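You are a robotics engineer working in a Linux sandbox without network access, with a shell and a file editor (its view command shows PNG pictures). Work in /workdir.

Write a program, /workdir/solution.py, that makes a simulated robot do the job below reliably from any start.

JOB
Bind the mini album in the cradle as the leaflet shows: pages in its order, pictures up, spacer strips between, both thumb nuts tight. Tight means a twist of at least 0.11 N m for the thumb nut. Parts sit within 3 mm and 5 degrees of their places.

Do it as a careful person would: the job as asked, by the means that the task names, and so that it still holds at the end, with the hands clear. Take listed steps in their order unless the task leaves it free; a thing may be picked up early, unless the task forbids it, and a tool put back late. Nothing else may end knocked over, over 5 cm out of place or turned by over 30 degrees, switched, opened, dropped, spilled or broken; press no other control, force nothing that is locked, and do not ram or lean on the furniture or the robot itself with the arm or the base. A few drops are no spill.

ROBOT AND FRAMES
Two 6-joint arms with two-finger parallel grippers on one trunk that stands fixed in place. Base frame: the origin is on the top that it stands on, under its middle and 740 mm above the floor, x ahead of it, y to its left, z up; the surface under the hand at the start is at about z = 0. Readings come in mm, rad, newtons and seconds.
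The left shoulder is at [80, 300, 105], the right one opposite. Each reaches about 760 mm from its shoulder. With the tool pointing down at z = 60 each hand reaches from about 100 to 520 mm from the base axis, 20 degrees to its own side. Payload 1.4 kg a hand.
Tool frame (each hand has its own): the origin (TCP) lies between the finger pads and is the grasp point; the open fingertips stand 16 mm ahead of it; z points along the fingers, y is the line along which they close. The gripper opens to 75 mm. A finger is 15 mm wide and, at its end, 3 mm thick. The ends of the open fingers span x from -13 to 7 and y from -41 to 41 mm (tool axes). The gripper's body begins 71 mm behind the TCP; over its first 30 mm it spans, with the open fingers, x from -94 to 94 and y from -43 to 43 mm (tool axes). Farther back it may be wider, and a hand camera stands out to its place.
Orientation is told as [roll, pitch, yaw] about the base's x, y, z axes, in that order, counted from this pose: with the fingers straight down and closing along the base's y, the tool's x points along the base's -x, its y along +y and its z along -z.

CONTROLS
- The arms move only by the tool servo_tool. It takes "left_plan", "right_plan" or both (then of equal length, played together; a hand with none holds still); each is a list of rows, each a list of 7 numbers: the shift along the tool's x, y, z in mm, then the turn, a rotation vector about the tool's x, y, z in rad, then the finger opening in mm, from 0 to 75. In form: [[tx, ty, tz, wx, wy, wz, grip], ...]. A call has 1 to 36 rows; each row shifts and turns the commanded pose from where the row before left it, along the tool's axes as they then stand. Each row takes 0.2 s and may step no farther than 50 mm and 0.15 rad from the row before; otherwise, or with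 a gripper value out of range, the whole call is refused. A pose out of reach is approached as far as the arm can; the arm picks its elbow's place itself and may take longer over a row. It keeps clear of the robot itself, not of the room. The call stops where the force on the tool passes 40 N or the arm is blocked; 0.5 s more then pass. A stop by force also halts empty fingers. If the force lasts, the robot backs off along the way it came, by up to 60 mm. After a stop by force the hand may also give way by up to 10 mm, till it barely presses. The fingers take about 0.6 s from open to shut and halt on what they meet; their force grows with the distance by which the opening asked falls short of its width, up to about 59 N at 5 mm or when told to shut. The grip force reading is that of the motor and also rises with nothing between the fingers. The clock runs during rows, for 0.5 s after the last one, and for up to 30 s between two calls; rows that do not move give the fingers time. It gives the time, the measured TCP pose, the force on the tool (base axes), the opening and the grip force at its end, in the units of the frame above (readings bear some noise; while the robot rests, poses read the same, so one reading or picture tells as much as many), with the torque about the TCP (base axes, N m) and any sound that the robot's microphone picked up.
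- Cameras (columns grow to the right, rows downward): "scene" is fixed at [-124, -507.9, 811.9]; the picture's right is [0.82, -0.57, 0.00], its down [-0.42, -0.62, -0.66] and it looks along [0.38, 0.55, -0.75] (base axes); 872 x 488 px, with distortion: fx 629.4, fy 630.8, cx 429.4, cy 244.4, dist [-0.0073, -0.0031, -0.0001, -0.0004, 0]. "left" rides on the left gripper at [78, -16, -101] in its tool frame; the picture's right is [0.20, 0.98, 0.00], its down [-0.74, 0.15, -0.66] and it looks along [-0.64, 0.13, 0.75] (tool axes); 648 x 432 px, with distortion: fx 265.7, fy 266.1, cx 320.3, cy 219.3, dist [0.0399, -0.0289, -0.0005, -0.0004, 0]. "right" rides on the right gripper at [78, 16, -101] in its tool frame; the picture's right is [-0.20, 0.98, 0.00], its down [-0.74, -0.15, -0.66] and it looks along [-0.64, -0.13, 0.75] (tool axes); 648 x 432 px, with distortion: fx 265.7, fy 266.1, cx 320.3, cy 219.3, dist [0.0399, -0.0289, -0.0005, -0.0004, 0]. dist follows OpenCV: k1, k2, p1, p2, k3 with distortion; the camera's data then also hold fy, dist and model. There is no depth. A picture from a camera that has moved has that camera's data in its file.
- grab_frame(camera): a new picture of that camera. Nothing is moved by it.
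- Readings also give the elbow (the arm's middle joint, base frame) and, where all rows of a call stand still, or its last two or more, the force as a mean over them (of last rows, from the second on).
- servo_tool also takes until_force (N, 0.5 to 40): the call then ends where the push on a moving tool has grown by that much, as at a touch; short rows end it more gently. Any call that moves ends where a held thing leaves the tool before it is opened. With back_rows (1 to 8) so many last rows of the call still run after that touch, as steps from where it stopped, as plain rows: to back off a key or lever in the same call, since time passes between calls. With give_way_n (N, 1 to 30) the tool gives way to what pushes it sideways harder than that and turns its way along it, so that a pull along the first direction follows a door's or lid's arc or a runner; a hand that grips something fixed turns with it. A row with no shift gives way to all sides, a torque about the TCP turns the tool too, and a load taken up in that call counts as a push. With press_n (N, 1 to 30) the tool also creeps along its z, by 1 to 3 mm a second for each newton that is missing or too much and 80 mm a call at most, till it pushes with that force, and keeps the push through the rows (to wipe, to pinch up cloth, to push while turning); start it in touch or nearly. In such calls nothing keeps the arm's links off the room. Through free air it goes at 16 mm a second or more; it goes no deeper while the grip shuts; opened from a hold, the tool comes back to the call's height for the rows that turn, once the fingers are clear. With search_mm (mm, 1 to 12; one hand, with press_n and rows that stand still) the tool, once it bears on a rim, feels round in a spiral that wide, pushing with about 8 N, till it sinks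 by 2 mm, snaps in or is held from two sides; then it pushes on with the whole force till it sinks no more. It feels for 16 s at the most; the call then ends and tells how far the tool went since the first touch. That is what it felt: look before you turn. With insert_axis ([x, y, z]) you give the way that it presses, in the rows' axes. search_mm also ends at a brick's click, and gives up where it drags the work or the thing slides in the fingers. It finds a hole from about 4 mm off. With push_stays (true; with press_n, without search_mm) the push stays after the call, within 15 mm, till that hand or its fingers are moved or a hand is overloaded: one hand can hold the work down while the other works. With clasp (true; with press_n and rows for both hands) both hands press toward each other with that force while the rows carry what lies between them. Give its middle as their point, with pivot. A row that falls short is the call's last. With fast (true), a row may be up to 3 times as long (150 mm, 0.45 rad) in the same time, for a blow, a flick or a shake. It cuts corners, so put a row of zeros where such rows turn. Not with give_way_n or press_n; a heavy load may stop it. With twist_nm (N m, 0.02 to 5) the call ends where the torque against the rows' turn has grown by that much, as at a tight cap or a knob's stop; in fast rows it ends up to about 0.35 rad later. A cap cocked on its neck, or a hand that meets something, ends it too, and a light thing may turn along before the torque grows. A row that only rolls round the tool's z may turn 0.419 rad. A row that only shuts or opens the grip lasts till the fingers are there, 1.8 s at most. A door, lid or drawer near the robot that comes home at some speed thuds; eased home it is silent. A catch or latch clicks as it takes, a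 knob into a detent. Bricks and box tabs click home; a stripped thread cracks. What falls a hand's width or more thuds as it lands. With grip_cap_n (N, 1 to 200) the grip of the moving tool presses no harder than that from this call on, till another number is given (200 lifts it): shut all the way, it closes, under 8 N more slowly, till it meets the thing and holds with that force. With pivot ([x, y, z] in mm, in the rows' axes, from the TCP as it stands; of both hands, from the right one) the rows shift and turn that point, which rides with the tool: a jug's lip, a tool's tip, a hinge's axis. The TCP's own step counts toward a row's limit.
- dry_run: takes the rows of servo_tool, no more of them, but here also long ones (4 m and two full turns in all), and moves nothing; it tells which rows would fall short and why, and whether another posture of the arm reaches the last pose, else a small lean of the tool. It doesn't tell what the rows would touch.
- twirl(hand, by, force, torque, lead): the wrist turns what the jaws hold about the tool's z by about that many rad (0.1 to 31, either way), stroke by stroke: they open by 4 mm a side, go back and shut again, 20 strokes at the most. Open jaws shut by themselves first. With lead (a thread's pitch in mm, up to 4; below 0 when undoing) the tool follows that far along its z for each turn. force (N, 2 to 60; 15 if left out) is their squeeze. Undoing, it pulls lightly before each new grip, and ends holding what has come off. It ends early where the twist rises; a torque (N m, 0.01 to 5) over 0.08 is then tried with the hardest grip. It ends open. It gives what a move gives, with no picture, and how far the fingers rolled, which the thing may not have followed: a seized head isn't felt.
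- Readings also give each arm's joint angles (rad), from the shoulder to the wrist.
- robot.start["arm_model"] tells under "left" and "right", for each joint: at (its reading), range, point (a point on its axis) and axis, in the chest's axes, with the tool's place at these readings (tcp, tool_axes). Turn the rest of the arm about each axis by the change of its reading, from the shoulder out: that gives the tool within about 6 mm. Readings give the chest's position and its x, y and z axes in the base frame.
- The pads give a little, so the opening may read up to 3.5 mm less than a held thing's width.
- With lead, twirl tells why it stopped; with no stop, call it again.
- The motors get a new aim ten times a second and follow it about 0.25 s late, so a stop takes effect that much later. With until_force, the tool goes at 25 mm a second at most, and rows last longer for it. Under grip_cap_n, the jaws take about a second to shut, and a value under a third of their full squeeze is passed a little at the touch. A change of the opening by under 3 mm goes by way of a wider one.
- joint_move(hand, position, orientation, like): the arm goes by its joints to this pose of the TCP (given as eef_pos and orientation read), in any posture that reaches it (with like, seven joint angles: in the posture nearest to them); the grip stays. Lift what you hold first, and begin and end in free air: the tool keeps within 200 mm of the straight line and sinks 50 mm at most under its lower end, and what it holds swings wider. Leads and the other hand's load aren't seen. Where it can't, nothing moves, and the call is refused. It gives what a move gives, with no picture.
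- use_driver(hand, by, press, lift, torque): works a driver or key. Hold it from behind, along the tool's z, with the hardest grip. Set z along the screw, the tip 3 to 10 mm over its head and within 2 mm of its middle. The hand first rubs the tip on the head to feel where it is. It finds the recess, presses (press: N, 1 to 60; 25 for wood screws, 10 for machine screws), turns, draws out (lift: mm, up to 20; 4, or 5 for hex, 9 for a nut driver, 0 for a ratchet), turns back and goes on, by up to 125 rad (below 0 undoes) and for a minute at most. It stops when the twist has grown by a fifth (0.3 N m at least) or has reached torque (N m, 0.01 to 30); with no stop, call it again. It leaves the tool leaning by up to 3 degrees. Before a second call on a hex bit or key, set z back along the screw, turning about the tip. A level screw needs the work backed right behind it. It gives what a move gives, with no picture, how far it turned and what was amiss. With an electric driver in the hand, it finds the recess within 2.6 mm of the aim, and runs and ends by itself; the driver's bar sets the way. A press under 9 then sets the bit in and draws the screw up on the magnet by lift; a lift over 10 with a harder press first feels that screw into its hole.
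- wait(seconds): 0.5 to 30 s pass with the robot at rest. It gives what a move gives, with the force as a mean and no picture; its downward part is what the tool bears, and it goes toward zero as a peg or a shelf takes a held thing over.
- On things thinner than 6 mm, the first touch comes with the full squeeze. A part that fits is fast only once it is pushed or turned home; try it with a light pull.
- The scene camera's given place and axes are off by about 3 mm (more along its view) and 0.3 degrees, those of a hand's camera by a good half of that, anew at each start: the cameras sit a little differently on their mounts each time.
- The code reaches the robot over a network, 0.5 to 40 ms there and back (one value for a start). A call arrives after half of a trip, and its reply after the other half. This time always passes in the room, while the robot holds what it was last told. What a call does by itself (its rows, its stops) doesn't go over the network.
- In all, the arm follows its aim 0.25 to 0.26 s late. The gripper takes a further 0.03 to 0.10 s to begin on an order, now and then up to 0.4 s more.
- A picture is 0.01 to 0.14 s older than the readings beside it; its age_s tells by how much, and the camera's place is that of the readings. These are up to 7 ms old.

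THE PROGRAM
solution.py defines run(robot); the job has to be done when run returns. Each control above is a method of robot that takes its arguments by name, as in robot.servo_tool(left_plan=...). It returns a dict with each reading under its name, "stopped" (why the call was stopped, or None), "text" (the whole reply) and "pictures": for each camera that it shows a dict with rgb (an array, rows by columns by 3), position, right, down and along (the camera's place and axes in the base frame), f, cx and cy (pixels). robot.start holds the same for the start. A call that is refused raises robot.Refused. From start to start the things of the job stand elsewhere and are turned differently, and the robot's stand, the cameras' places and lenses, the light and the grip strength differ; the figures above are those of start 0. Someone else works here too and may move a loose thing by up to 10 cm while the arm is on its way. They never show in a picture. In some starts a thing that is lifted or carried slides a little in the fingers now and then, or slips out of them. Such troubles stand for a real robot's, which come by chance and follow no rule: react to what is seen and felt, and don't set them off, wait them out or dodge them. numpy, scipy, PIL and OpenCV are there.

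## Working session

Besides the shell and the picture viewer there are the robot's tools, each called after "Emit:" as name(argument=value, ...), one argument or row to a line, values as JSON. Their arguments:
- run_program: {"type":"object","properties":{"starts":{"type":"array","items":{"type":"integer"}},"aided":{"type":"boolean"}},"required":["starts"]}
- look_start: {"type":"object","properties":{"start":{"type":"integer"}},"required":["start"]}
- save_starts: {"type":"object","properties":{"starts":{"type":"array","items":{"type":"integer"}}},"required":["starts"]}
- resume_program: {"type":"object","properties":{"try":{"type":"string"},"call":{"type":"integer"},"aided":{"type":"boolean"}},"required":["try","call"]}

Start 0 reads:
clock: 0.0
left_eef_pos: [399.5, 297.5, 109.6]
left_orientation: [-0.005, -0.009, 0.005]
left_contact_force: [-0.5, -0.7, -0.2]
left_moment: [0.03, 0.01, 0.0]
left_opening: 75.0
left_finger_force: 0.1
left_joint angles: [0.003, 0.426, 0.0, 1.365, 1.342, 1.566, 0.009]
left_elbow: [189.8, 296.5, 347.1]
right_eef_pos: [397.0, -297.5, 131.6]
right_orientation: [0.004, 0.002, -0.005]
right_contact_force: [-0.3, 1.2, -0.8]
right_moment: [0.01, -0.02, 0.0]
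right_opening: 75.0
right_finger_force: 0.2
right_joint angles: [0.003, 0.433, 0.0, 1.271, 1.44, 1.567, 0.01]
right_elbow: [191.5, -298.8, 348.1]
chest position: [-0.1, 0.1, 105.0]
chest axes: [[1.0, 0.0, 0.0], [0.0, 1.0, 0.0], [0.0, 0.0, 1.0]]
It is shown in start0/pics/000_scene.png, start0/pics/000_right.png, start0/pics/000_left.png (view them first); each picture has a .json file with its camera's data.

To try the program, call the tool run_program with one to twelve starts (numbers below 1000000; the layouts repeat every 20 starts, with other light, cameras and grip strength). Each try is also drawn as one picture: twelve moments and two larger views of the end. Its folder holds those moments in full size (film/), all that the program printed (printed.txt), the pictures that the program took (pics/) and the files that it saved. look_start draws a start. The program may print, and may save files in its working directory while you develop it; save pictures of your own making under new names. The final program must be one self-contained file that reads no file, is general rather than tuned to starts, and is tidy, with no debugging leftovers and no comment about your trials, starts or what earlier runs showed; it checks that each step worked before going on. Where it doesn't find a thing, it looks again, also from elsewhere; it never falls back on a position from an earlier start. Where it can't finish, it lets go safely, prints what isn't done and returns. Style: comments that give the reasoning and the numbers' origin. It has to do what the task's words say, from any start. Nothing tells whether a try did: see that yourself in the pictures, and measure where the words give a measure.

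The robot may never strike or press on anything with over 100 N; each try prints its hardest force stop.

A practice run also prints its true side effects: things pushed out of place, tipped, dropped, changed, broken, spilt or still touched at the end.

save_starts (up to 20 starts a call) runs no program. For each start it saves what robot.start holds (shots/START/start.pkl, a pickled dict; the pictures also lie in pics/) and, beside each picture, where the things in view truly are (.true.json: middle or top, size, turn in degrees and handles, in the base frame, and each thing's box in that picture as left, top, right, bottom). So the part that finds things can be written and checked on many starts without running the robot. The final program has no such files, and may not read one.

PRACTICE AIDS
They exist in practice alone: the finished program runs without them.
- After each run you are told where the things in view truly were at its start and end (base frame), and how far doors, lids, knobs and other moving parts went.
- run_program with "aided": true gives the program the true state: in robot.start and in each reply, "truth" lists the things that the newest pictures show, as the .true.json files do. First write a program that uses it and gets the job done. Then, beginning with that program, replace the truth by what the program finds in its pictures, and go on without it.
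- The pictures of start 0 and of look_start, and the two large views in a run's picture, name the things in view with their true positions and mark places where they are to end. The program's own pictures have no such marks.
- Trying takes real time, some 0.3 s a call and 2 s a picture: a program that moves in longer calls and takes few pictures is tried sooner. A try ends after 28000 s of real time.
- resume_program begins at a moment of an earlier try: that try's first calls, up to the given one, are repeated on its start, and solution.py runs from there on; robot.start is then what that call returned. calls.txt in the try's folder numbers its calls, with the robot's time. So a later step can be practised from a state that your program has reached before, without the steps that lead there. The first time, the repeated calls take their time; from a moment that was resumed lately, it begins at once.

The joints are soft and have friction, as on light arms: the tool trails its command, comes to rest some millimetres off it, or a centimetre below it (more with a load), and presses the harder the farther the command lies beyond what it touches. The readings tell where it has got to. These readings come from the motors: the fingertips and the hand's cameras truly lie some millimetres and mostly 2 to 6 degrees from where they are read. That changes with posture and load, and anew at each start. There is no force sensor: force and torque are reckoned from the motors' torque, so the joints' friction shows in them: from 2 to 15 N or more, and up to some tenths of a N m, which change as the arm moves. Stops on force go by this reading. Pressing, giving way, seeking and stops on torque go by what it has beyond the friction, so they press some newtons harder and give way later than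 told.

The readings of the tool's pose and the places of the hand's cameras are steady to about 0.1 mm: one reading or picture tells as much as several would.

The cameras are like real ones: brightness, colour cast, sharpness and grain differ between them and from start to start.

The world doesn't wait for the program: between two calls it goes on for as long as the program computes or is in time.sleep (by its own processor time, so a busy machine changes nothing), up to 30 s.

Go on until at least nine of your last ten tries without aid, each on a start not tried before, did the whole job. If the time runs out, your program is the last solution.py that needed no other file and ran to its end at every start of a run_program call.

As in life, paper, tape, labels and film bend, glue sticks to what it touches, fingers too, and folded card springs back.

```bash
cd /workdir; ls -laR . | head -50; cat start0/pics/*.json; nproc; free -g; python3 -V
```

```text
.:
total 16
drwxr-xr-x  4 agent agent 4096 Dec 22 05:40 .
drwxr-xr-x 22 root  root  4096 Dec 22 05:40 ..
drwxr-xr-x  2 agent agent 4096 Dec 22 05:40 pics
drwxr-xr-x  3 agent agent 4096 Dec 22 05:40 start0

./pics:
total 8
drwxr-xr-x 2 agent agent 4096 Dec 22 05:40 .
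drwxr-xr-x 4 agent agent 4096 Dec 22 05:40 ..

./start0:
total 12
drwxr-xr-x 3 agent agent 4096 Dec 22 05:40 .
drwxr-xr-x 4 agent agent 4096 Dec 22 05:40 ..
drwxr-xr-x 2 agent agent 4096 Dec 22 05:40 pics

./start0/pics:
total 1304
drwxr-xr-x 2 agent agent   4096 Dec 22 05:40 .
drwxr-xr-x 3 agent agent   4096 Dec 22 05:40 ..
-rw-r--r-- 1 agent agent    275 Jan  1  1970 000_left.json
-rw-r--r-- 1 agent agent 352420 Jan  1  1970 000_left.png
-rw-r--r-- 1 agent agent    276 Jan  1  1970 000_right.json
-rw-r--r-- 1 agent agent 330492 Jan  1  1970 000_right.png
-rw-r--r-- 1 agent agent    276 Jan  1  1970 000_scene.json
-rw-r--r-- 1 agent agent 625059 Jan  1  1970 000_scene.png
{"position": [321.4, 282.1, 210.7], "right": [-0.2095, 0.9778, -0.0057], "down": [0.731, 0.1606, 0.6632], "along": [0.6495, 0.1348, -0.7484], "f": 265.7, "cx": 320.3, "cy": 219.3, "fy": 266.1, "dist": [0.0399, -0.0289, -0.0005, -0.0004, 0], "model": "radial", "age_s": 0.036}{"position": [319.7, -281.1, 232.1], "right": [0.2064, 0.9785, 0.004], "down": [0.7386, -0.1585, 0.6554], "along": [0.6419, -0.1323, -0.7554], "f": 265.7, "cx": 320.3, "cy": 219.3, "fy": 266.1, "dist": [0.0399, -0.0289, -0.0005, -0.0004, 0], "model": "radial", "age_s": 0.051}{"position": [-124.0, -507.9, 811.9], "right": [0.8237, -0.567, 0.0], "down": [-0.4245, -0.6167, -0.6629], "along": [0.3759, 0.546, -0.7487], "f": 629.4, "cx": 429.4, "cy": 244.4, "fy": 630.8, "dist": [-0.0073, -0.0031, -0.0001, -0.0004, 0], "model": "radial", "age_s": 0.111}2
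               total        used        free      shared  buff/cache   available
Mem:               3           0           3           0           0           3
Swap:              0           0           0
Python 3.13.15
```

View /workdir/start0/pics/000_scene.png

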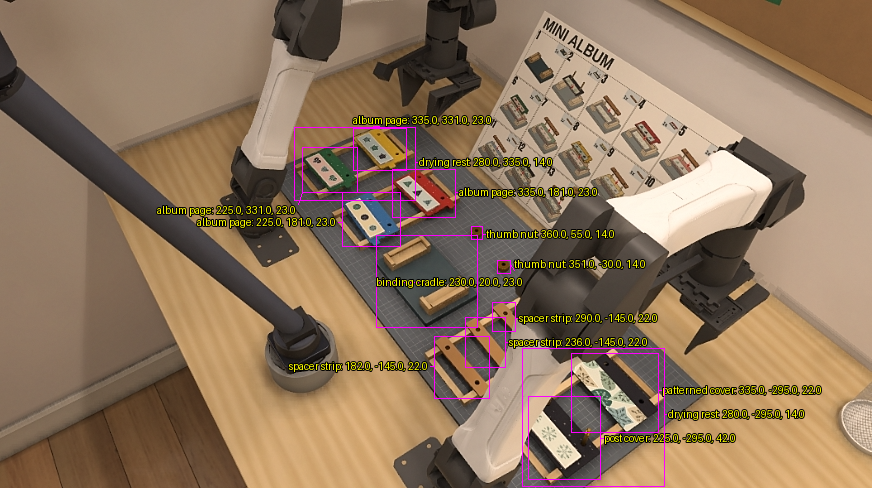

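View /workdir/start0/pics/000_right.png

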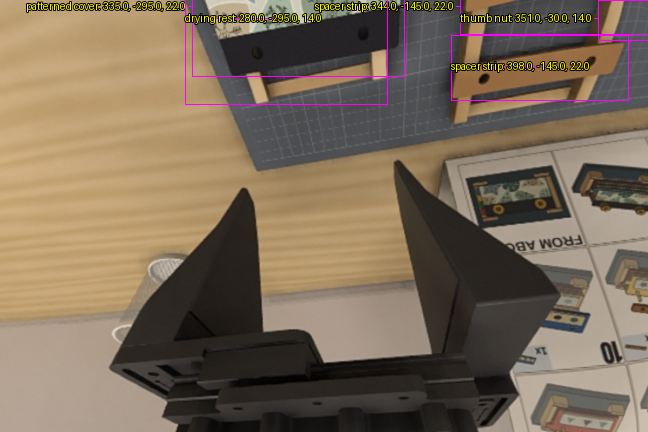

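View /workdir/start0/pics/000_left.png

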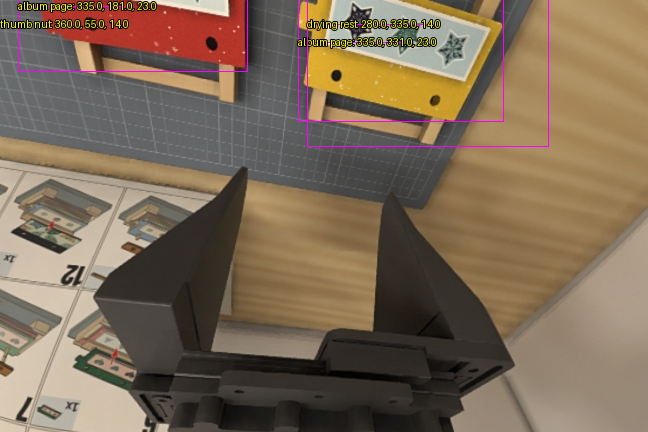

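Emit:
save_starts(
  starts=[0,1,2,3,4,5,6,7,8,9,10,11,12,13,14,15,16,17,18,19],
)

```text
shots/0: start.pkl, pics/000_scene.true.json, pics/000_right.true.json, pics/000_left.true.json
shots/1: start.pkl, pics/000_scene.true.json, pics/000_right.true.json, pics/000_left.true.json
shots/2: start.pkl, pics/000_scene.true.json, pics/000_right.true.json, pics/000_left.true.json
shots/3: start.pkl, pics/000_scene.true.json, pics/000_right.true.json, pics/000_left.true.json
shots/4: start.pkl, pics/000_scene.true.json, pics/000_right.true.json, pics/000_left.true.json
shots/5: start.pkl, pics/000_scene.true.json, pics/000_right.true.json, pics/000_left.true.json
shots/6: start.pkl, pics/000_scene.true.json, pics/000_right.true.json, pics/000_left.true.json
shots/7: start.pkl, pics/000_scene.true.json, pics/000_right.true.json, pics/000_left.true.json
shots/8: start.pkl, pics/000_scene.true.json, pics/000_right.true.json, pics/000_left.true.json
shots/9: start.pkl, pics/000_scene.true.json, pics/000_right.true.json, pics/000_left.true.json
shots/10: start.pkl, pics/000_scene.true.json, pics/000_right.true.json, pics/000_left.true.json
shots/11: start.pkl, pics/000_scene.true.json, pics/000_right.true.json, pics/000_left.true.json
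shots/12: start.pkl, pics/000_scene.true.json, pics/000_right.true.json, pics/000_left.true.json
shots/13: start.pkl, pics/000_scene.true.json, pics/000_right.true.json, pics/000_left.true.json
shots/14: start.pkl, pics/000_scene.true.json, pics/000_right.true.json, pics/000_left.true.json
shots/15: start.pkl, pics/000_scene.true.json, pics/000_right.true.json, pics/000_left.true.json
shots/16: start.pkl, pics/000_scene.true.json, pics/000_right.true.json, pics/000_left.true.json
shots/17: start.pkl, pics/000_scene.true.json, pics/000_right.true.json, pics/000_left.true.json
shots/18: start.pkl, pics/000_scene.true.json, pics/000_right.true.json, pics/000_left.true.json
shots/19: start.pkl, pics/000_scene.true.json, pics/000_right.true.json, pics/000_left.true.json
```

```bash
cd /workdir; ls -R shots/0; python3 -c "
import json,pickle
d=json.load(open('shots/0/pics/000_scene.true.json'))
print(type(d))
for t in (d if isinstance(d,list) else d.items()): print(t)
s=pickle.load(open('shots/0/start.pkl','rb'))
for k,v in s.items():
    if k=='pictures':
        for c,p in v.items(): print(c,{a:(b if a!='rgb' else b.shape) for a,b in p.items()})
    else: print(k,v)
"; pip list 2>/dev/null
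```

```text
shots/0:
pics
start.pkl

shots/0/pics:
000_left.json
000_left.png
000_left.true.json
000_right.json
000_right.png
000_right.true.json
000_scene.json
000_scene.png
000_scene.true.json
<class 'dict'>
('time_s', 0.0)
('things', [{'name': 'binding cradle', 'centre': [230.0, 20.0, 23.0], 'size': [150.0, 100.0, 30.0], 'yaw': -90.0, 'tilt': 0, 'foot_top_z': [8.0, 38.0], 'box': [376, 235, 477, 327]}, {'name': 'post cover', 'centre': [225.0, -295.0, 42.0], 'size': [114.0, 60.0, 44.0], 'yaw': -90.0, 'tilt': 0, 'foot_top_z': [20.0, 64.0], 'box': [528, 396, 600, 479]}, {'name': 'spacer strip', 'centre': [182.0, -145.0, 22.0], 'size': [110.0, 20.0, 4.0], 'yaw': -89.0, 'tilt': 0, 'foot_top_z': [20.0, 24.0], 'box': [434, 336, 489, 398]}, {'name': 'album page', 'centre': [335.0, 181.0, 23.0], 'size': [119.0, 58.0, 6.0], 'yaw': -87.0, 'tilt': 0, 'foot_top_z': [20.0, 26.0], 'box': [392, 169, 455, 217]}, {'name': 'spacer strip', 'centre': [236.0, -145.0, 22.0], 'size': [110.0, 20.0, 4.0], 'yaw': -92.0, 'tilt': 0, 'foot_top_z': [20.0, 24.0], 'box': [465, 317, 505, 367]}, {'name': 'album page', 'centre': [225.0, 331.0, 23.0], 'size': [119.0, 58.0, 6.0], 'yaw': -89.0, 'tilt': 0, 'foot_top_z': [20.0, 26.0], 'box': [302, 147, 357, 192]}, {'name': 'spacer strip', 'centre': [290.0, -145.0, 22.0], 'size': [110.0, 20.0, 4.0], 'yaw': -90.0, 'tilt': 0, 'foot_top_z': [20.0, 24.0], 'box': [492, 302, 515, 331]}, {'name': 'album page', 'centre': [335.0, 331.0, 23.0], 'size': [119.0, 58.0, 6.0], 'yaw': -91.0, 'tilt': 0, 'foot_top_z': [20.0, 26.0], 'box': [353, 128, 406, 170]}, {'name': 'spacer strip', 'centre': [344.0, -145.0, 22.0], 'size': [110.0, 20.0, 4.0], 'yaw': -88.0, 'tilt': 0, 'foot_top_z': [20.0, 24.0]}, {'name': 'album page', 'centre': [225.0, 181.0, 23.0], 'size': [119.0, 58.0, 6.0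], 'yaw': -93.0, 'tilt': 0, 'foot_top_z': [20.0, 26.0], 'box': [342, 192, 400, 246]}, {'name': 'spacer strip', 'centre': [398.0, -145.0, 22.0], 'size': [110.0, 20.0, 4.0], 'yaw': -91.0, 'tilt': 0, 'foot_top_z': [20.0, 24.0]}, {'name': 'patterned cover', 'centre': [335.0, -295.0, 22.0], 'size': [114.0, 60.0, 3.0], 'yaw': -92.0, 'tilt': 0, 'foot_top_z': [20.0, 23.0], 'box': [571, 353, 658, 432]}, {'name': 'thumb nut', 'centre': [360.0, 55.0, 14.0], 'size': [20.0, 20.0, 12.0], 'yaw': 90.0, 'tilt': 0, 'foot_top_z': [8.0, 20.0], 'box': [471, 226, 482, 239]}, {'name': 'thumb nut', 'centre': [351.0, -30.0, 14.0], 'size': [20.0, 20.0, 12.0], 'yaw': -4.0, 'tilt': 0, 'foot_top_z': [8.0, 20.0], 'box': [497, 260, 510, 273]}, {'name': 'drying rest', 'centre': [280.0, 335.0, 14.0], 'size': [98.0, 210.0, 12.0], 'yaw': -90.0, 'tilt': 0, 'foot_top_z': [8.0, 20.0], 'box': [294, 127, 415, 200]}, {'name': 'drying rest', 'centre': [280.0, -295.0, 14.0], 'size': [98.0, 210.0, 12.0], 'yaw': -90.0, 'tilt': 0, 'foot_top_z': [8.0, 20.0], 'box': [522, 348, 664, 486]}])
stopped None
text clock: 0.0
left_eef_pos: [399.5, 297.5, 109.6]
left_orientation: [-0.005, -0.009, 0.005]
left_contact_force: [-0.5, -0.7, -0.2]
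left_moment: [0.03, 0.01, 0.0]
left_opening: 75.0
left_finger_force: 0.1
left_joint angles: [0.003, 0.426, 0.0, 1.365, 1.342, 1.566, 0.009]
left_elbow: [189.8, 296.5, 347.1]
right_eef_pos: [397.0, -297.5, 131.6]
right_orientation: [0.004, 0.002, -0.005]
right_contact_force: [-0.3, 1.2, -0.8]
right_moment: [0.01, -0.02, 0.0]
right_opening: 75.0
right_finger_force: 0.2
right_joint angles: [0.003, 0.433, 0.0, 1.271, 1.44, 1.567, 0.01]
right_elbow: [191.5, -298.8, 348.1]
chest position: [-0.1, 0.1, 105.0]
chest axes: [[1.0, 0.0, 0.0], [0.0, 1.0, 0.0], [0.0, 0.0, 1.0]]
clock 0.0
left_eef_pos [399.5, 297.5, 109.6]
left_orientation [-0.005, -0.009, 0.005]
left_contact_force [-0.5, -0.7, -0.2]
left_moment [0.03, 0.01, 0.0]
left_opening 75.0
left_finger_force 0.1
left_joint angles [0.003, 0.426, 0.0, 1.365, 1.342, 1.566, 0.009]
left_elbow [189.8, 296.5, 347.1]
right_eef_pos [397.0, -297.5, 131.6]
right_orientation [0.004, 0.002, -0.005]
right_contact_force [-0.3, 1.2, -0.8]
right_moment [0.01, -0.02, 0.0]
right_opening 75.0
right_finger_force 0.2
right_joint angles [0.003, 0.433, 0.0, 1.271, 1.44, 1.567, 0.01]
right_elbow [191.5, -298.8, 348.1]
chest position [-0.1, 0.1, 105.0]
chest axes [[1.0, 0.0, 0.0], [0.0, 1.0, 0.0], [0.0, 0.0, 1.0]]
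scene {'position': array([-124. , -507.9,  811.9]), 'right': array([ 0.8237, -0.567 ,  0.    ]), 'down': array([-0.4245, -0.6167, -0.6629]), 'along': array([ 0.3759,  0.546 , -0.7487]), 'f': 629.4, 'cx': 429.4, 'cy': 244.4, 'fy': 630.8, 'dist': array([-0.0073, -0.0031, -0.0001, -0.0004,  0.    ]), 'model': 'radial', 'age_s': 0.111, 'rgb': (488, 872, 3)}
right {'position': array([ 319.7, -281.1,  232.1]), 'right': array([0.2064, 0.9785, 0.004 ]), 'down': array([ 0.7386, -0.1585,  0.6554]), 'along': array([ 0.6419, -0.1323, -0.7554]), 'f': 265.7, 'cx': 320.3, 'cy': 219.3, 'fy': 266.1, 'dist': array([ 0.0399, -0.0289, -0.0005, -0.0004,  0.    ]), 'model': 'radial', 'age_s': 0.051, 'rgb': (432, 648, 3)}
left {'position': array([321.4, 282.1, 210.7]), 'right': array([-0.2095,  0.9778, -0.0057]), 'down': array([0.731 , 0.1606, 0.6632]), 'along': array([ 0.6495,  0.1348, -0.7484]), 'f': 265.7, 'cx': 320.3, 'cy': 219.3, 'fy': 266.1, 'dist': array([ 0.0399, -0.0289, -0.0005, -0.0004,  0.    ]), 'model': 'radial', 'age_s': 0.036, 'rgb': (432, 648, 3)}
arm_model {'left': {'at': [0.00419, 0.42656, 0.0, 1.36502, 1.34163, 1.56626, 0.00908], 'range': [[-2.58309, 3.01942], [-1.53589, 2.05949], [0.0, 0.0], [0.03491, 3.05433], [-1.53589, 1.53589], [0.03491, 3.10669], [-2.05949, 2.05949]], 'point': [[60.0, 300.0, -40.9], [80.0, 299.9, 0.0], [80.0, 299.9, 0.0], [189.2, 299.4, 240.4], [441.4, 298.4, 245.2], [481.6, 298.3, 171.6], [442.3, 298.3, 135.9]], 'axis': [[0.0, 0.0, -1.0], [0.0041, 1.0, 0.0], [0.0, 0.0, 0.0], [0.0041, 1.0, 0.0], [0.0041, 1.0, 0.0], [1.0, -0.0041, 0.0083], [-0.0083, 0.0046, 1.0]], 'slides': [False, False, False, False, False, False, False], 'tcp': [399.4, 297.4, 4.6], 'tool_axes': [[-1.0, -0.0049, -0.0083], [-0.0048, 1.0, -0.0046], [0.0083, -0.0046, -1.0]]}, 'right': {'at':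 [0.00419, 0.43284, 0.0, 1.27077, 1.4399, 1.56696, 0.0096], 'range': [[-2.58309, 3.01942], [-1.53589, 2.05949], [0.0, 0.0], [0.03491, 3.05433], [-1.53589, 1.53589], [0.03491, 3.10669], [-2.05949, 2.05949]], 'point': [[60.0, -300.0, -40.9], [80.0, -299.9, 0.0], [80.0, -299.9, 0.0], [190.7, -299.4, 239.7], [441.5, -298.3, 266.7], [480.9, -298.2, 192.6], [441.3, -298.2, 157.4]], 'axis': [[0.0, 0.0, 1.0], [-0.0043, 1.0, 0.0], [0.0, 0.0, 0.0], [-0.0043, 1.0, 0.0], [-0.0043, 1.0, 0.0], [-1.0, -0.0043, 0.0021], [-0.0021, 0.0038, -1.0]], 'slides': [False, False, False, False, False, False, False], 'tcp': [397.0, -297.5, 26.5], 'tool_axes': [[-1.0, 0.0054, 0.0021], [0.0054, 1.0, 0.0037], [-0.0021, 0.0038, -1.0]]}}
```

```bash
cd /workdir; python3 -c "
import json,pickle
for s in range(20):
    print('---',s)
    seen={}
    for c in ['scene','left','right']:
        d=json.load(open(f'shots/{s}/pics/000_{c}.true.json'))
        for t in d['things']:
            seen[(t['name'],tuple(t['centre']))]=t
    print('; '.join(f\"{k[0][:9]} {int(k[1][0])},{int(k[1][1])},{int(k[1][2])} {int(t['yaw'])}\" +(str(t['size']) if s<2 or 'page' in k[0] and 0 else '') for k,t in sorted(seen.items())))
" | cut -c1-700; python3 -c "
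import numpy,scipy,cv2,PIL
print(numpy.__version__,scipy.__version__,cv2.__version__,PIL.__version__)
import matplotlib"
python3 -c "
from PIL import Image
for k in range(2):
    W=Image.new('RGB',(872*2,488*3))
    for i in range(6):
        W.paste(Image.open(f'/workdir/shots/{k*6+i}/pics/000_scene.png'),((i%2)*872,(i//2)*488))
    W.save(f'/tmp/m{k}.png')
"
```

```text
--- 0
album pag 225,181,23 -93[119.0, 58.0, 6.0]; album pag 225,331,23 -89[119.0, 58.0, 6.0]; album pag 335,181,23 -87[119.0, 58.0, 6.0]; album pag 335,331,23 -91[119.0, 58.0, 6.0]; binding c 230,20,23 -90[150.0, 100.0, 30.0]; drying re 280,-295,14 -90[98.0, 210.0, 12.0]; drying re 280,335,14 -90[98.0, 210.0, 12.0]; patterned 335,-295,22 -92[114.0, 60.0, 3.0]; post cove 225,-295,42 -90[114.0, 60.0, 44.0]; spacer st 182,-145,22 -89[110.0, 20.0, 4.0]; spacer st 236,-145,22 -92[110.0, 20.0, 4.0]; spacer st 290,-145,22 -90[110.0, 20.0, 4.0]; spacer st 344,-145,22 -88[110.0, 20.0, 4.0]; spacer st 398,-145,22 -91[110.0, 20.0, 4.0]; thumb nut 351,-30,14 -4[20.0, 20.0, 12.0]; thumb nut 360,55,14 90[20.0, 
--- 1
album pag 225,231,23 -93[119.0, 58.0, 6.0]; album pag 225,381,23 -89[119.0, 58.0, 6.0]; album pag 335,231,23 -87[119.0, 58.0, 6.0]; album pag 335,381,23 -91[119.0, 58.0, 6.0]; binding c 248,68,23 171[150.0, 100.0, 30.0]; drying re 280,-245,14 -90[98.0, 210.0, 12.0]; drying re 280,235,14 -90[98.0, 210.0, 12.0]; patterned 335,-245,22 -92[114.0, 60.0, 3.0]; post cove 225,-245,42 -90[114.0, 60.0, 44.0]; spacer st 182,-95,22 -89[110.0, 20.0, 4.0]; spacer st 236,-95,22 -92[110.0, 20.0, 4.0]; spacer st 290,-95,22 -90[110.0, 20.0, 4.0]; spacer st 344,-95,22 -88[110.0, 20.0, 4.0]; spacer st 398,-95,22 -91[110.0, 20.0, 4.0]; thumb nut 360,35,14 90[20.0, 20.0, 12.0]; thumb nut 360,105,14 90[20.0, 20.0,
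--- 2
album pag 225,81,23 -93; album pag 225,231,23 -89; album pag 335,81,23 -87; album pag 335,231,23 -91; binding c 230,-80,23 -90; drying re 280,235,14 -90; drying re 290,-245,14 -90; patterned 335,-395,22 -92; post cove 225,-395,42 -90; spacer st 182,-245,22 -89; spacer st 236,-245,22 -92; spacer st 290,-245,22 -90; spacer st 344,-245,22 -88; spacer st 398,-245,22 -91; thumb nut 351,-28,14 14; thumb nut 367,-130,14 -36
--- 3
album pag 275,181,23 -93; album pag 275,331,23 -89; album pag 385,181,23 -87; album pag 385,331,23 -91; binding c 280,20,23 -90; drying re 330,-295,14 -90; drying re 330,335,14 -90; patterned 385,-295,22 -92; post cove 275,-295,42 -90; spacer st 232,-145,22 -89; spacer st 286,-145,22 -92; spacer st 340,-145,22 -90; spacer st 394,-145,22 -88; spacer st 448,-145,22 -91; thumb nut 410,-15,14 90; thumb nut 410,55,14 90
--- 4
album pag 275,231,23 -93; album pag 275,381,23 -89; album pag 385,231,23 -87; album pag 385,381,23 -91; binding c 280,70,23 -90; drying re 330,-245,14 -90; drying re 330,235,14 -90; patterned 385,-245,22 -92; post cove 275,-245,42 -90; spacer st 232,-95,22 -89; spacer st 286,-95,22 -92; spacer st 340,-95,22 -90; spacer st 394,-95,22 -88; spacer st 448,-95,22 -91; thumb nut 391,34,14 -76; thumb nut 410,105,14 90
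--- 5
album pag 275,231,23 -93; album pag 275,381,23 -89; album pag 385,231,23 -87; album pag 385,381,23 -91; binding c 280,70,23 -90; drying re 330,-245,14 -90; drying re 330,235,14 -90; patterned 385,-245,22 -92; post cove 275,-245,42 -90; spacer st 232,-95,22 -89; spacer st 286,-95,22 -92; spacer st 340,-95,22 -90; spacer st 394,-95,22 -88; spacer st 448,-95,22 -91; thumb nut 410,35,14 90; thumb nut 410,105,14 90
--- 6
album pag 225,181,23 -93; album pag 225,331,23 -89; album pag 335,181,23 -87; album pag 335,331,23 -91; binding c 230,20,23 -90; drying re 280,-295,14 -90; drying re 280,335,14 -90; patterned 335,-295,22 -92; post cove 225,-295,42 -90; spacer st 182,-145,22 -89; spacer st 236,-145,22 -92; spacer st 290,-145,22 -90; spacer st 344,-145,22 -88; spacer st 398,-145,22 -91; thumb nut 360,55,14 90; thumb nut 365,3,14 -169
--- 7
album pag 275,181,23 -93; album pag 275,331,23 -89; album pag 385,181,23 -87; album pag 385,331,23 -91; binding c 280,20,23 -90; drying re 330,-295,14 -90; drying re 330,335,14 -90; patterned 385,-295,22 -92; post cove 275,-295,42 -90; spacer st 232,-145,22 -89; spacer st 286,-145,22 -92; spacer st 340,-145,22 -90; spacer st 394,-145,22 -88; spacer st 448,-145,22 -91; thumb nut 410,55,14 90; thumb nut 423,-20,14 135
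--- 8
album pag 275,231,23 -93; album pag 275,381,23 -89; album pag 385,231,23 -87; album pag 385,381,23 -91; binding c 280,70,23 -90; drying re 330,-245,14 -90; drying re 330,235,14 -90; patterned 385,-245,22 -92; post cove 275,-245,42 -90; spacer st 232,-95,22 -89; spacer st 286,-95,22 -92; spacer st 340,-95,22 -90; spacer st 394,-95,22 -88; spacer st 448,-95,22 -91; thumb nut 410,35,14 90; thumb nut 410,105,14 90
--- 9
album pag 225,131,23 -93; album pag 225,281,23 -89; album pag 335,131,23 -87; album pag 335,281,23 -91; binding c 230,-30,23 -90; drying re 280,-345,14 -90; drying re 280,285,14 -90; patterned 335,-345,22 -92; post cove 225,-345,42 -90; spacer st 182,-195,22 -89; spacer st 236,-195,22 -92; spacer st 290,-195,22 -90; spacer st 344,-195,22 -88; spacer st 398,-195,22 -91; thumb nut 360,-65,14 90; thumb nut 360,5,14 90
--- 10
album pag 225,181,23 -93; album pag 225,331,23 -89; album pag 335,181,23 -87; album pag 335,331,23 -91; binding c 230,20,23 -90; drying re 280,-295,14 -90; drying re 280,335,14 -90; patterned 335,-295,22 -92; post cove 225,-295,42 -90; spacer st 182,-145,22 -89; spacer st 236,-145,22 -92; spacer st 290,-145,22 -90; spacer st 344,-145,22 -88; spacer st 398,-145,22 -91; thumb nut 360,55,14 90; thumb nut 374,-17,14 154
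--- 11
album pag 225,181,23 -93; album pag 225,331,23 -89; album pag 335,181,23 -87; album pag 335,331,23 -91; binding c 230,20,23 -90; drying re 280,-295,14 -90; drying re 280,335,14 -90; patterned 335,-295,22 -92; post cove 225,-295,42 -90; spacer st 182,-145,22 -89; spacer st 236,-145,22 -92; spacer st 290,-145,22 -90; spacer st 344,-145,22 -88; spacer st 398,-145,22 -91; thumb nut 360,-15,14 90; thumb nut 360,55,14 90
--- 12
album pag 225,181,23 -93; album pag 225,331,23 -89; album pag 335,181,23 -87; album pag 335,331,23 -91; binding c 240,9,23 165; drying re 280,-295,14 -90; drying re 280,335,14 -90; patterned 335,-295,22 -92; post cove 225,-295,42 -90; spacer st 182,-145,22 -89; spacer st 236,-145,22 -92; spacer st 290,-145,22 -90; spacer st 344,-145,22 -88; spacer st 398,-145,22 -91; thumb nut 360,-15,14 90; thumb nut 360,55,14 90
--- 13
album pag 275,231,23 -93; album pag 275,381,23 -89; album pag 385,231,23 -87; album pag 385,381,23 -91; binding c 266,68,23 -67; drying re 330,-245,14 -90; drying re 330,235,14 -90; patterned 385,-245,22 -92; post cove 275,-245,42 -90; spacer st 232,-95,22 -89; spacer st 286,-95,22 -92; spacer st 340,-95,22 -90; spacer st 394,-95,22 -88; spacer st 448,-95,22 -91; thumb nut 410,105,14 90; thumb nut 421,45,14 -172
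--- 14
album pag 225,181,23 -93; album pag 225,331,23 -89; album pag 335,181,23 -87; album pag 335,331,23 -91; binding c 230,20,23 -90; drying re 280,-295,14 -90; drying re 280,335,14 -90; patterned 335,-295,22 -92; post cove 225,-295,42 -90; spacer st 182,-145,22 -89; spacer st 236,-145,22 -92; spacer st 290,-145,22 -90; spacer st 344,-145,22 -88; spacer st 398,-145,22 -91; thumb nut 342,-3,14 -89; thumb nut 360,55,14 90
--- 15
album pag 225,231,23 -93; album pag 225,381,23 -89; album pag 335,231,23 -87; album pag 335,381,23 -91; binding c 234,51,23 12; drying re 280,-245,14 -90; drying re 280,235,14 -90; patterned 335,-245,22 -92; post cove 225,-245,42 -90; spacer st 182,-95,22 -89; spacer st 236,-95,22 -92; spacer st 290,-95,22 -90; spacer st 344,-95,22 -88; spacer st 398,-95,22 -91; thumb nut 360,35,14 90; thumb nut 360,105,14 90
--- 16
album pag 225,181,23 -93; album pag 225,331,23 -89; album pag 335,181,23 -87; album pag 335,331,23 -91; binding c 230,20,23 -90; drying re 280,-295,14 -90; drying re 280,335,14 -90; patterned 335,-295,22 -92; post cove 225,-295,42 -90; spacer st 182,-145,22 -89; spacer st 236,-145,22 -92; spacer st 290,-145,22 -90; spacer st 344,-145,22 -88; spacer st 398,-145,22 -91; thumb nut 360,-15,14 90; thumb nut 360,55,14 90
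--- 17
album pag 225,181,23 -93; album pag 225,331,23 -89; album pag 335,181,23 -87; album pag 335,331,23 -91; binding c 230,20,23 -90; drying re 280,-295,14 -90; drying re 280,335,14 -90; patterned 335,-295,22 -92; post cove 225,-295,42 -90; spacer st 182,-145,22 -89; spacer st 236,-145,22 -92; spacer st 290,-145,22 -90; spacer st 344,-145,22 -88; spacer st 398,-145,22 -91; thumb nut 368,65,14 -97; thumb nut 372,3,14 -136
--- 18
album pag 225,181,23 -93; album pag 225,331,23 -89; album pag 335,181,23 -87; album pag 335,331,23 -91; binding c 230,20,23 -90; drying re 280,-295,14 -90; drying re 280,335,14 -90; patterned 335,-295,22 -92; post cove 225,-295,42 -90; spacer st 182,-145,22 -89; spacer st 236,-145,22 -92; spacer st 290,-145,22 -90; spacer st 344,-145,22 -88; spacer st 398,-145,22 -91; thumb nut 360,-15,14 90; thumb nut 360,55,14 90
--- 19
album pag 225,181,23 -93; album pag 225,331,23 -89; album pag 335,181,23 -87; album pag 335,331,23 -91; binding c 228,38,23 -4; drying re 280,-295,14 -90; drying re 280,335,14 -90; patterned 335,-295,22 -92; post cove 225,-295,42 -90; spacer st 182,-145,22 -89; spacer st 236,-145,22 -92; spacer st 290,-145,22 -90; spacer st 344,-145,22 -88; spacer st 398,-145,22 -91; thumb nut 345,71,14 131; thumb nut 360,-15,14 90
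2.3.5 1.16.1 4.12.0 12.3.0Traceback (most recent call last):
  File "<string>", line 4, in <module>
    import matplotlib
ModuleNotFoundError: No module named 'matplotlib'
```

View /tmp/m0.png

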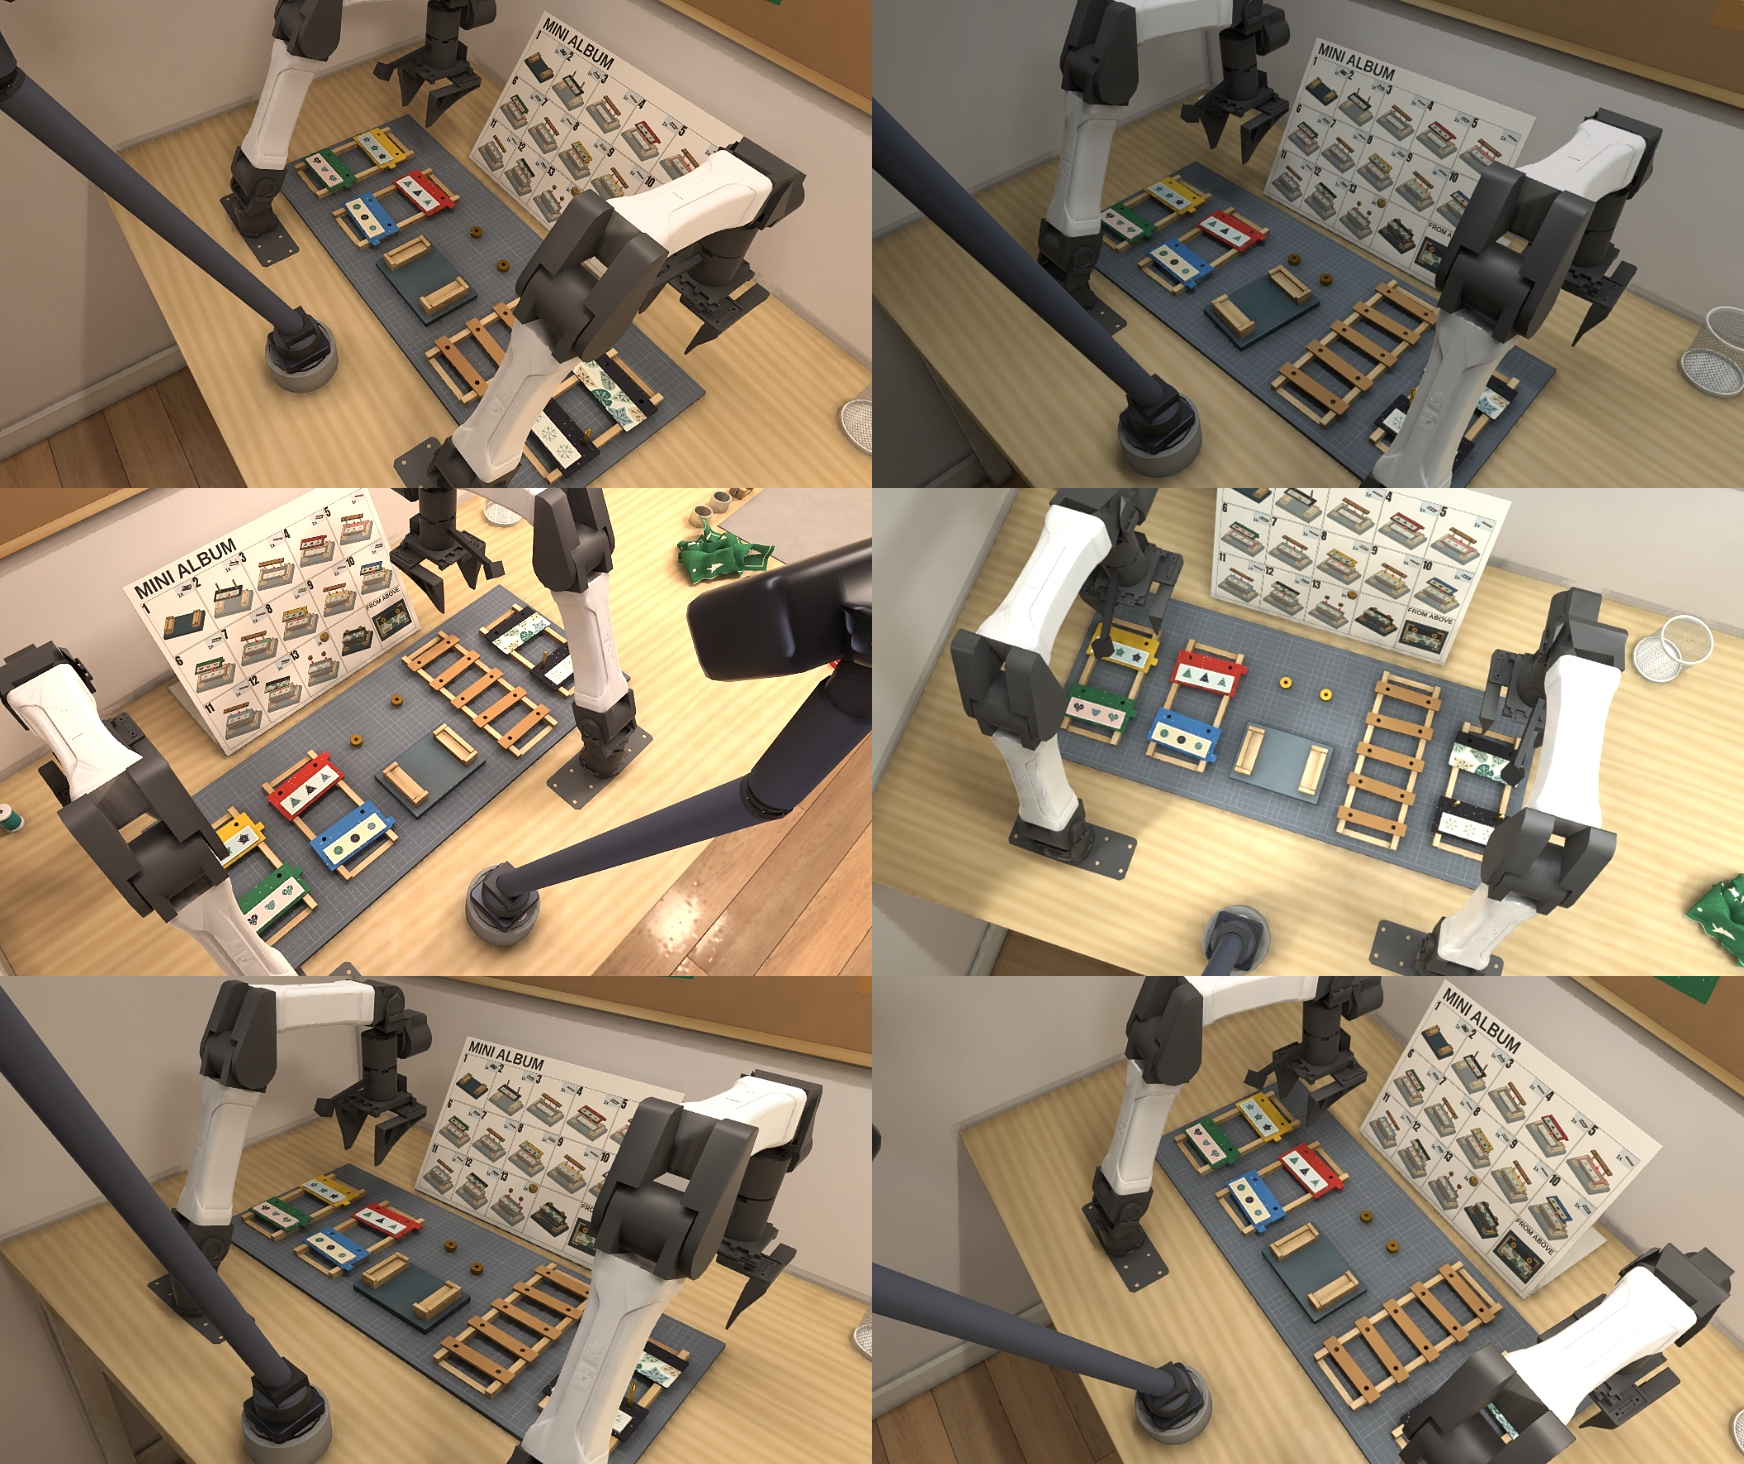

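```bash
cd /workdir; python3 -c "
from PIL import Image
W=Image.new('RGB',(872*2,488*4))
for i in range(8):
    W.paste(Image.open(f'/workdir/shots/{12+i}/pics/000_scene.png'),((i%2)*872,(i//2)*488))
W.save(f'/tmp/m2.png')
im=Image.open('/workdir/shots/3/pics/000_scene.png').crop((320,0,660,200)); im.resize((1700,1000),Image.LANCZOS).save('/tmp/a.png')
"
```

```text
(no output)
```

View /tmp/m2.png

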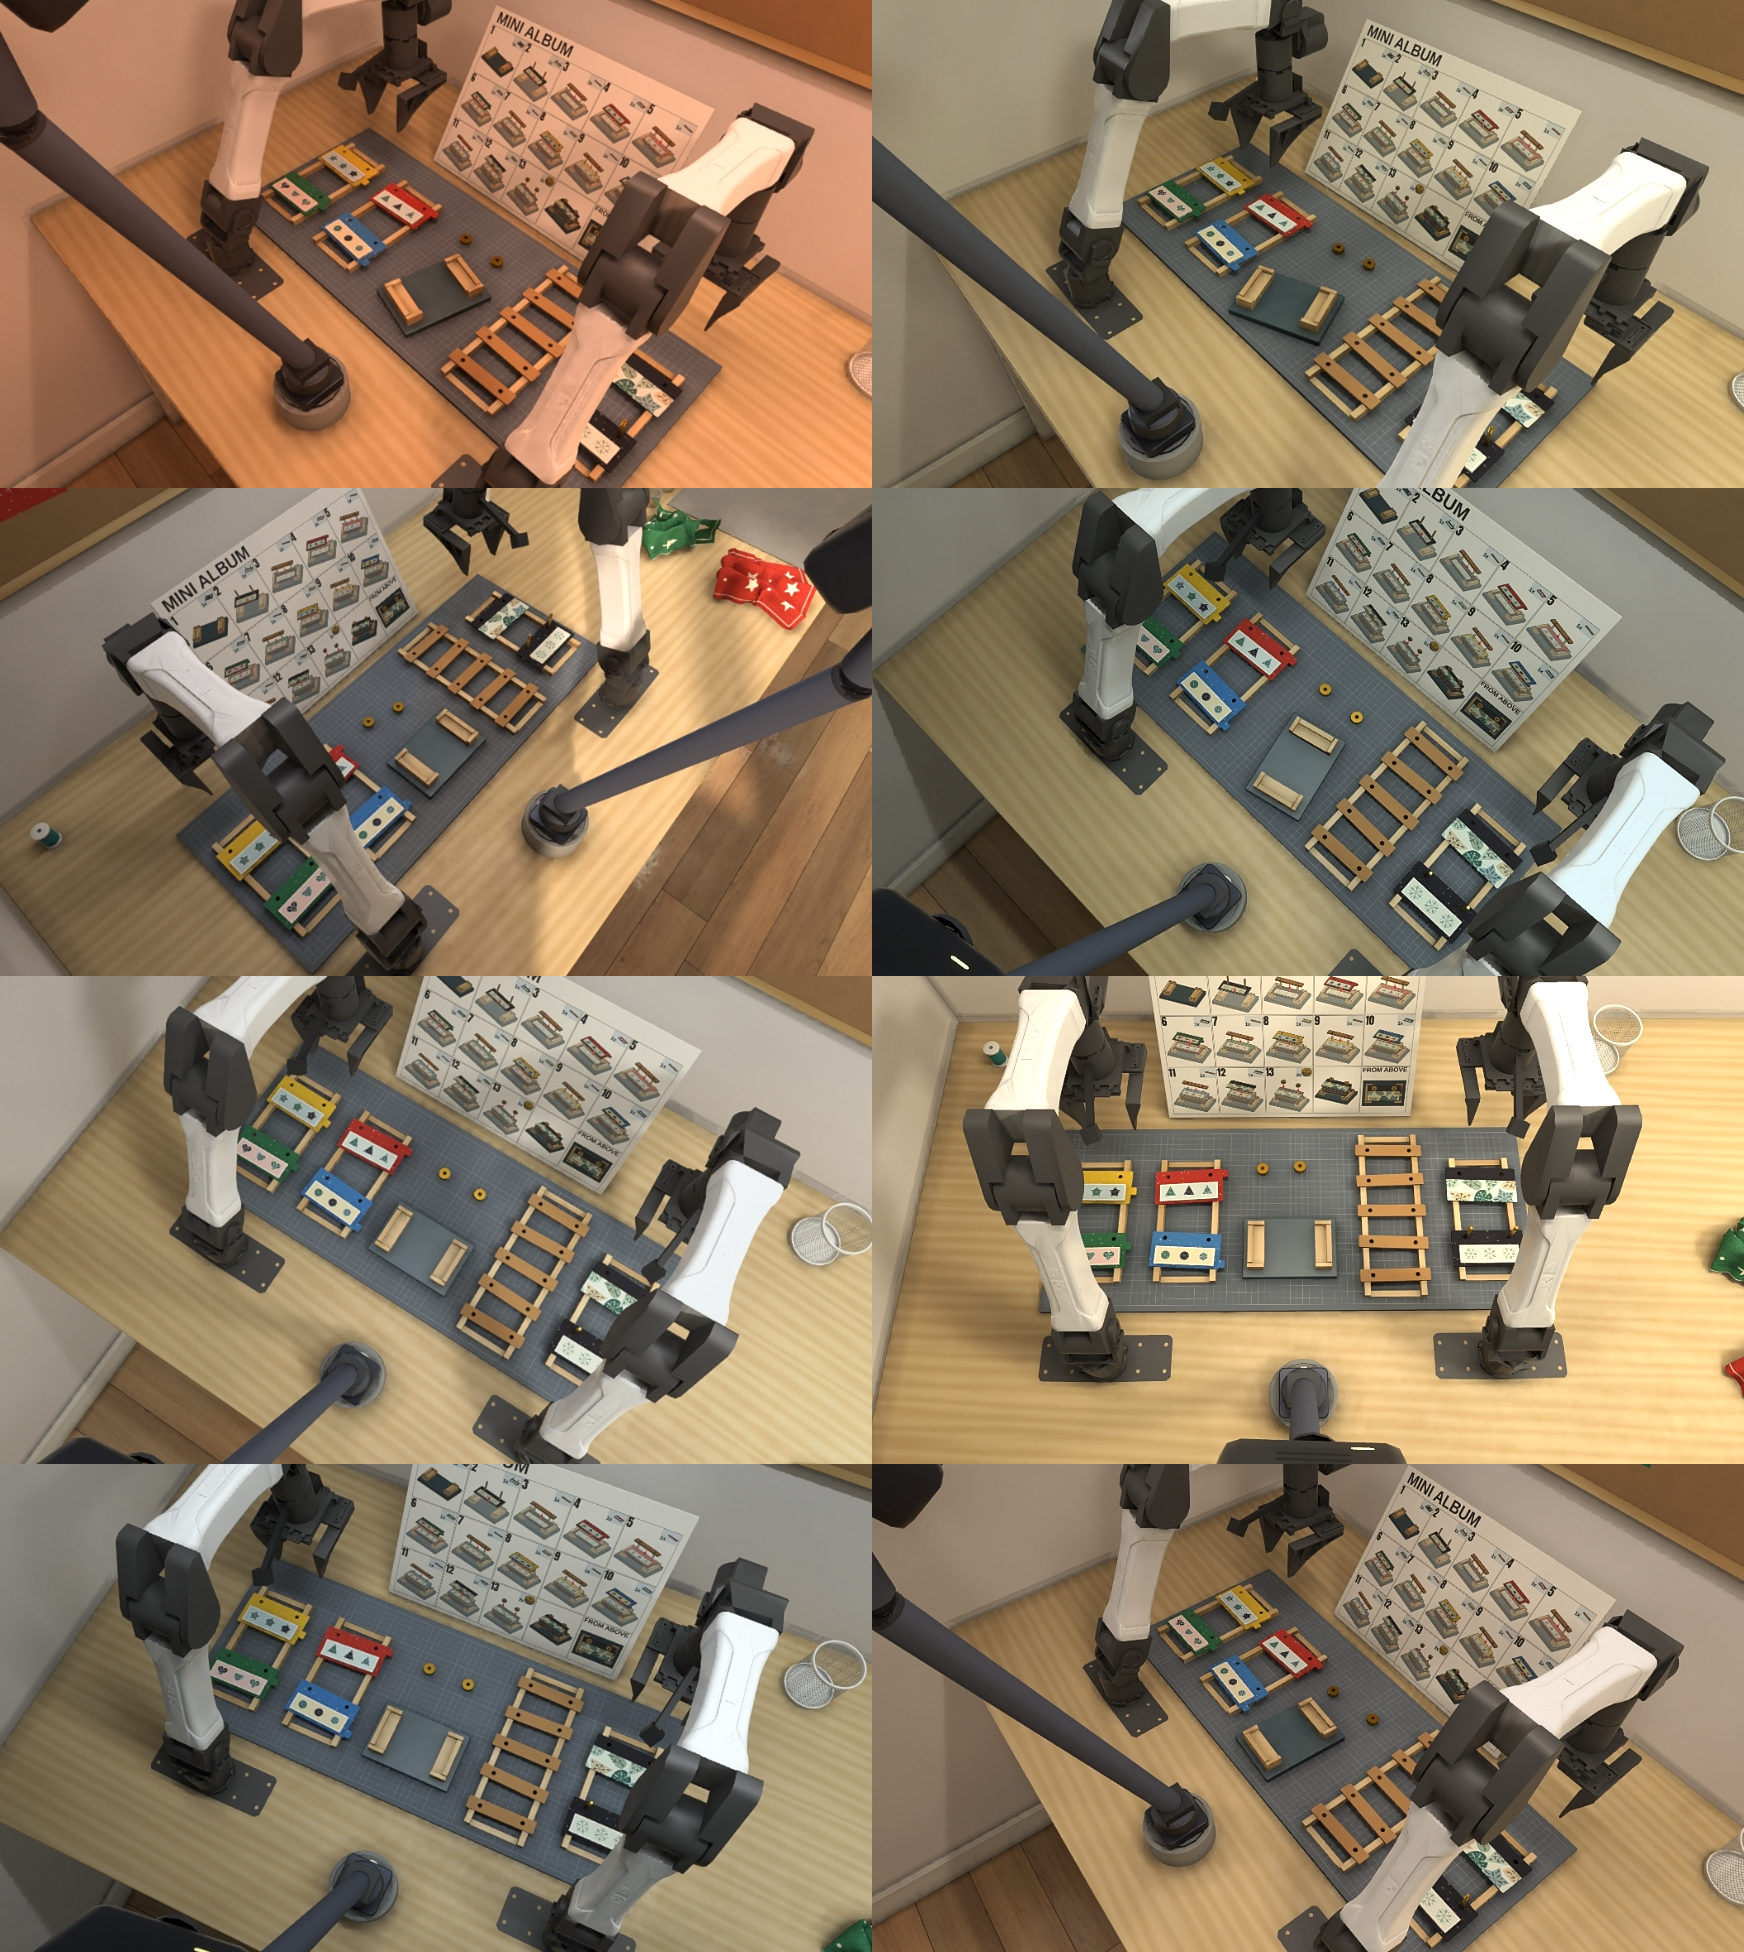

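```bash
mkdir -p /workdir/dev; cd /workdir; cat > dev/base.py <<'EOF'
import numpy as np, cv2, pickle, time
from scipy.spatial.transform import Rotation as Rot
R0=np.diag([-1.,1.,-1.])
def rpy(o): return Rot.from_euler('xyz',o).as_matrix()@R0
def pose(r,h): return np.array(r[h+'_eef_pos'],float), rpy(r[h+'_orientation'])
def rows_to(p,R,p1,R1,grip,step=40,ang=0.13,n=1):
    w=Rot.from_matrix(R.T@R1).as_rotvec()
    n=int(max(n,np.ceil(np.linalg.norm(p1-p)/step),np.ceil(np.linalg.norm(w)/ang)))
    out=[];Rk=R
    for k in range(n):
        out.append([*map(float,Rk.T@(p1-p)/n),*map(float,w/n),float(grip)])
        Rk=Rk@Rot.from_rotvec(w/n).as_matrix()
    return out
EOF
cat dev/base.py > solution.py; cat >> solution.py <<'EOF'
def run(robot):
    r=robot.start; log=[]
    cmd={h:pose(r,h) for h in('left','right')}
    def go(h,p,o,g=75):
        nonlocal r
        p=np.array(p,float);R=rpy(o)
        r=robot.servo_tool(**{h+'_plan':rows_to(*cmd[h],p,R,g)})
        cmd[h]=(p,R)
        print(h,p,o,'->',r[h+'_eef_pos'],r[h+'_orientation'],r[h+'_contact_force'],r['stopped'],r['clock'],list(r['pictures']))
        log.append(r)
    go('left',[330,200,160],[0,0,0])
    print(r['text'])
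    go('left',[330,100,200],[0,-0.3,0])
    go('left',[370,60,200],[0,-0.4,0])
    go('left',[370,0,130],[0,-0.4,0])
    go('left',[300,20,130],[0,0,0])
    go('left',[260,20,100],[0,0,0])
    go('left',[260,20,70],[0,0,0])
    go('left',[260,20,90],[0,0.5,0])
    go('left',[260,181,70],[0,0,0])
    go('left',[360,181,70],[0,0,0])
    go('left',[300,300,150],[0,0,0])
    go('right',[300,-295,120],[0,0,0])
    go('right',[260,-295,100],[0,0,0])
    go('right',[300,-145,70],[0,0,0])
    go('right',[370,-30,50],[0,0,0])
    go('right',[370,-60,130],[0,-0.4,0])
    g=robot.grab_frame(camera='scene'); print(g.keys(), g['text'])
    pickle.dump(log,open('log.pkl','wb'))
EOF
```

```text
(no output)
```

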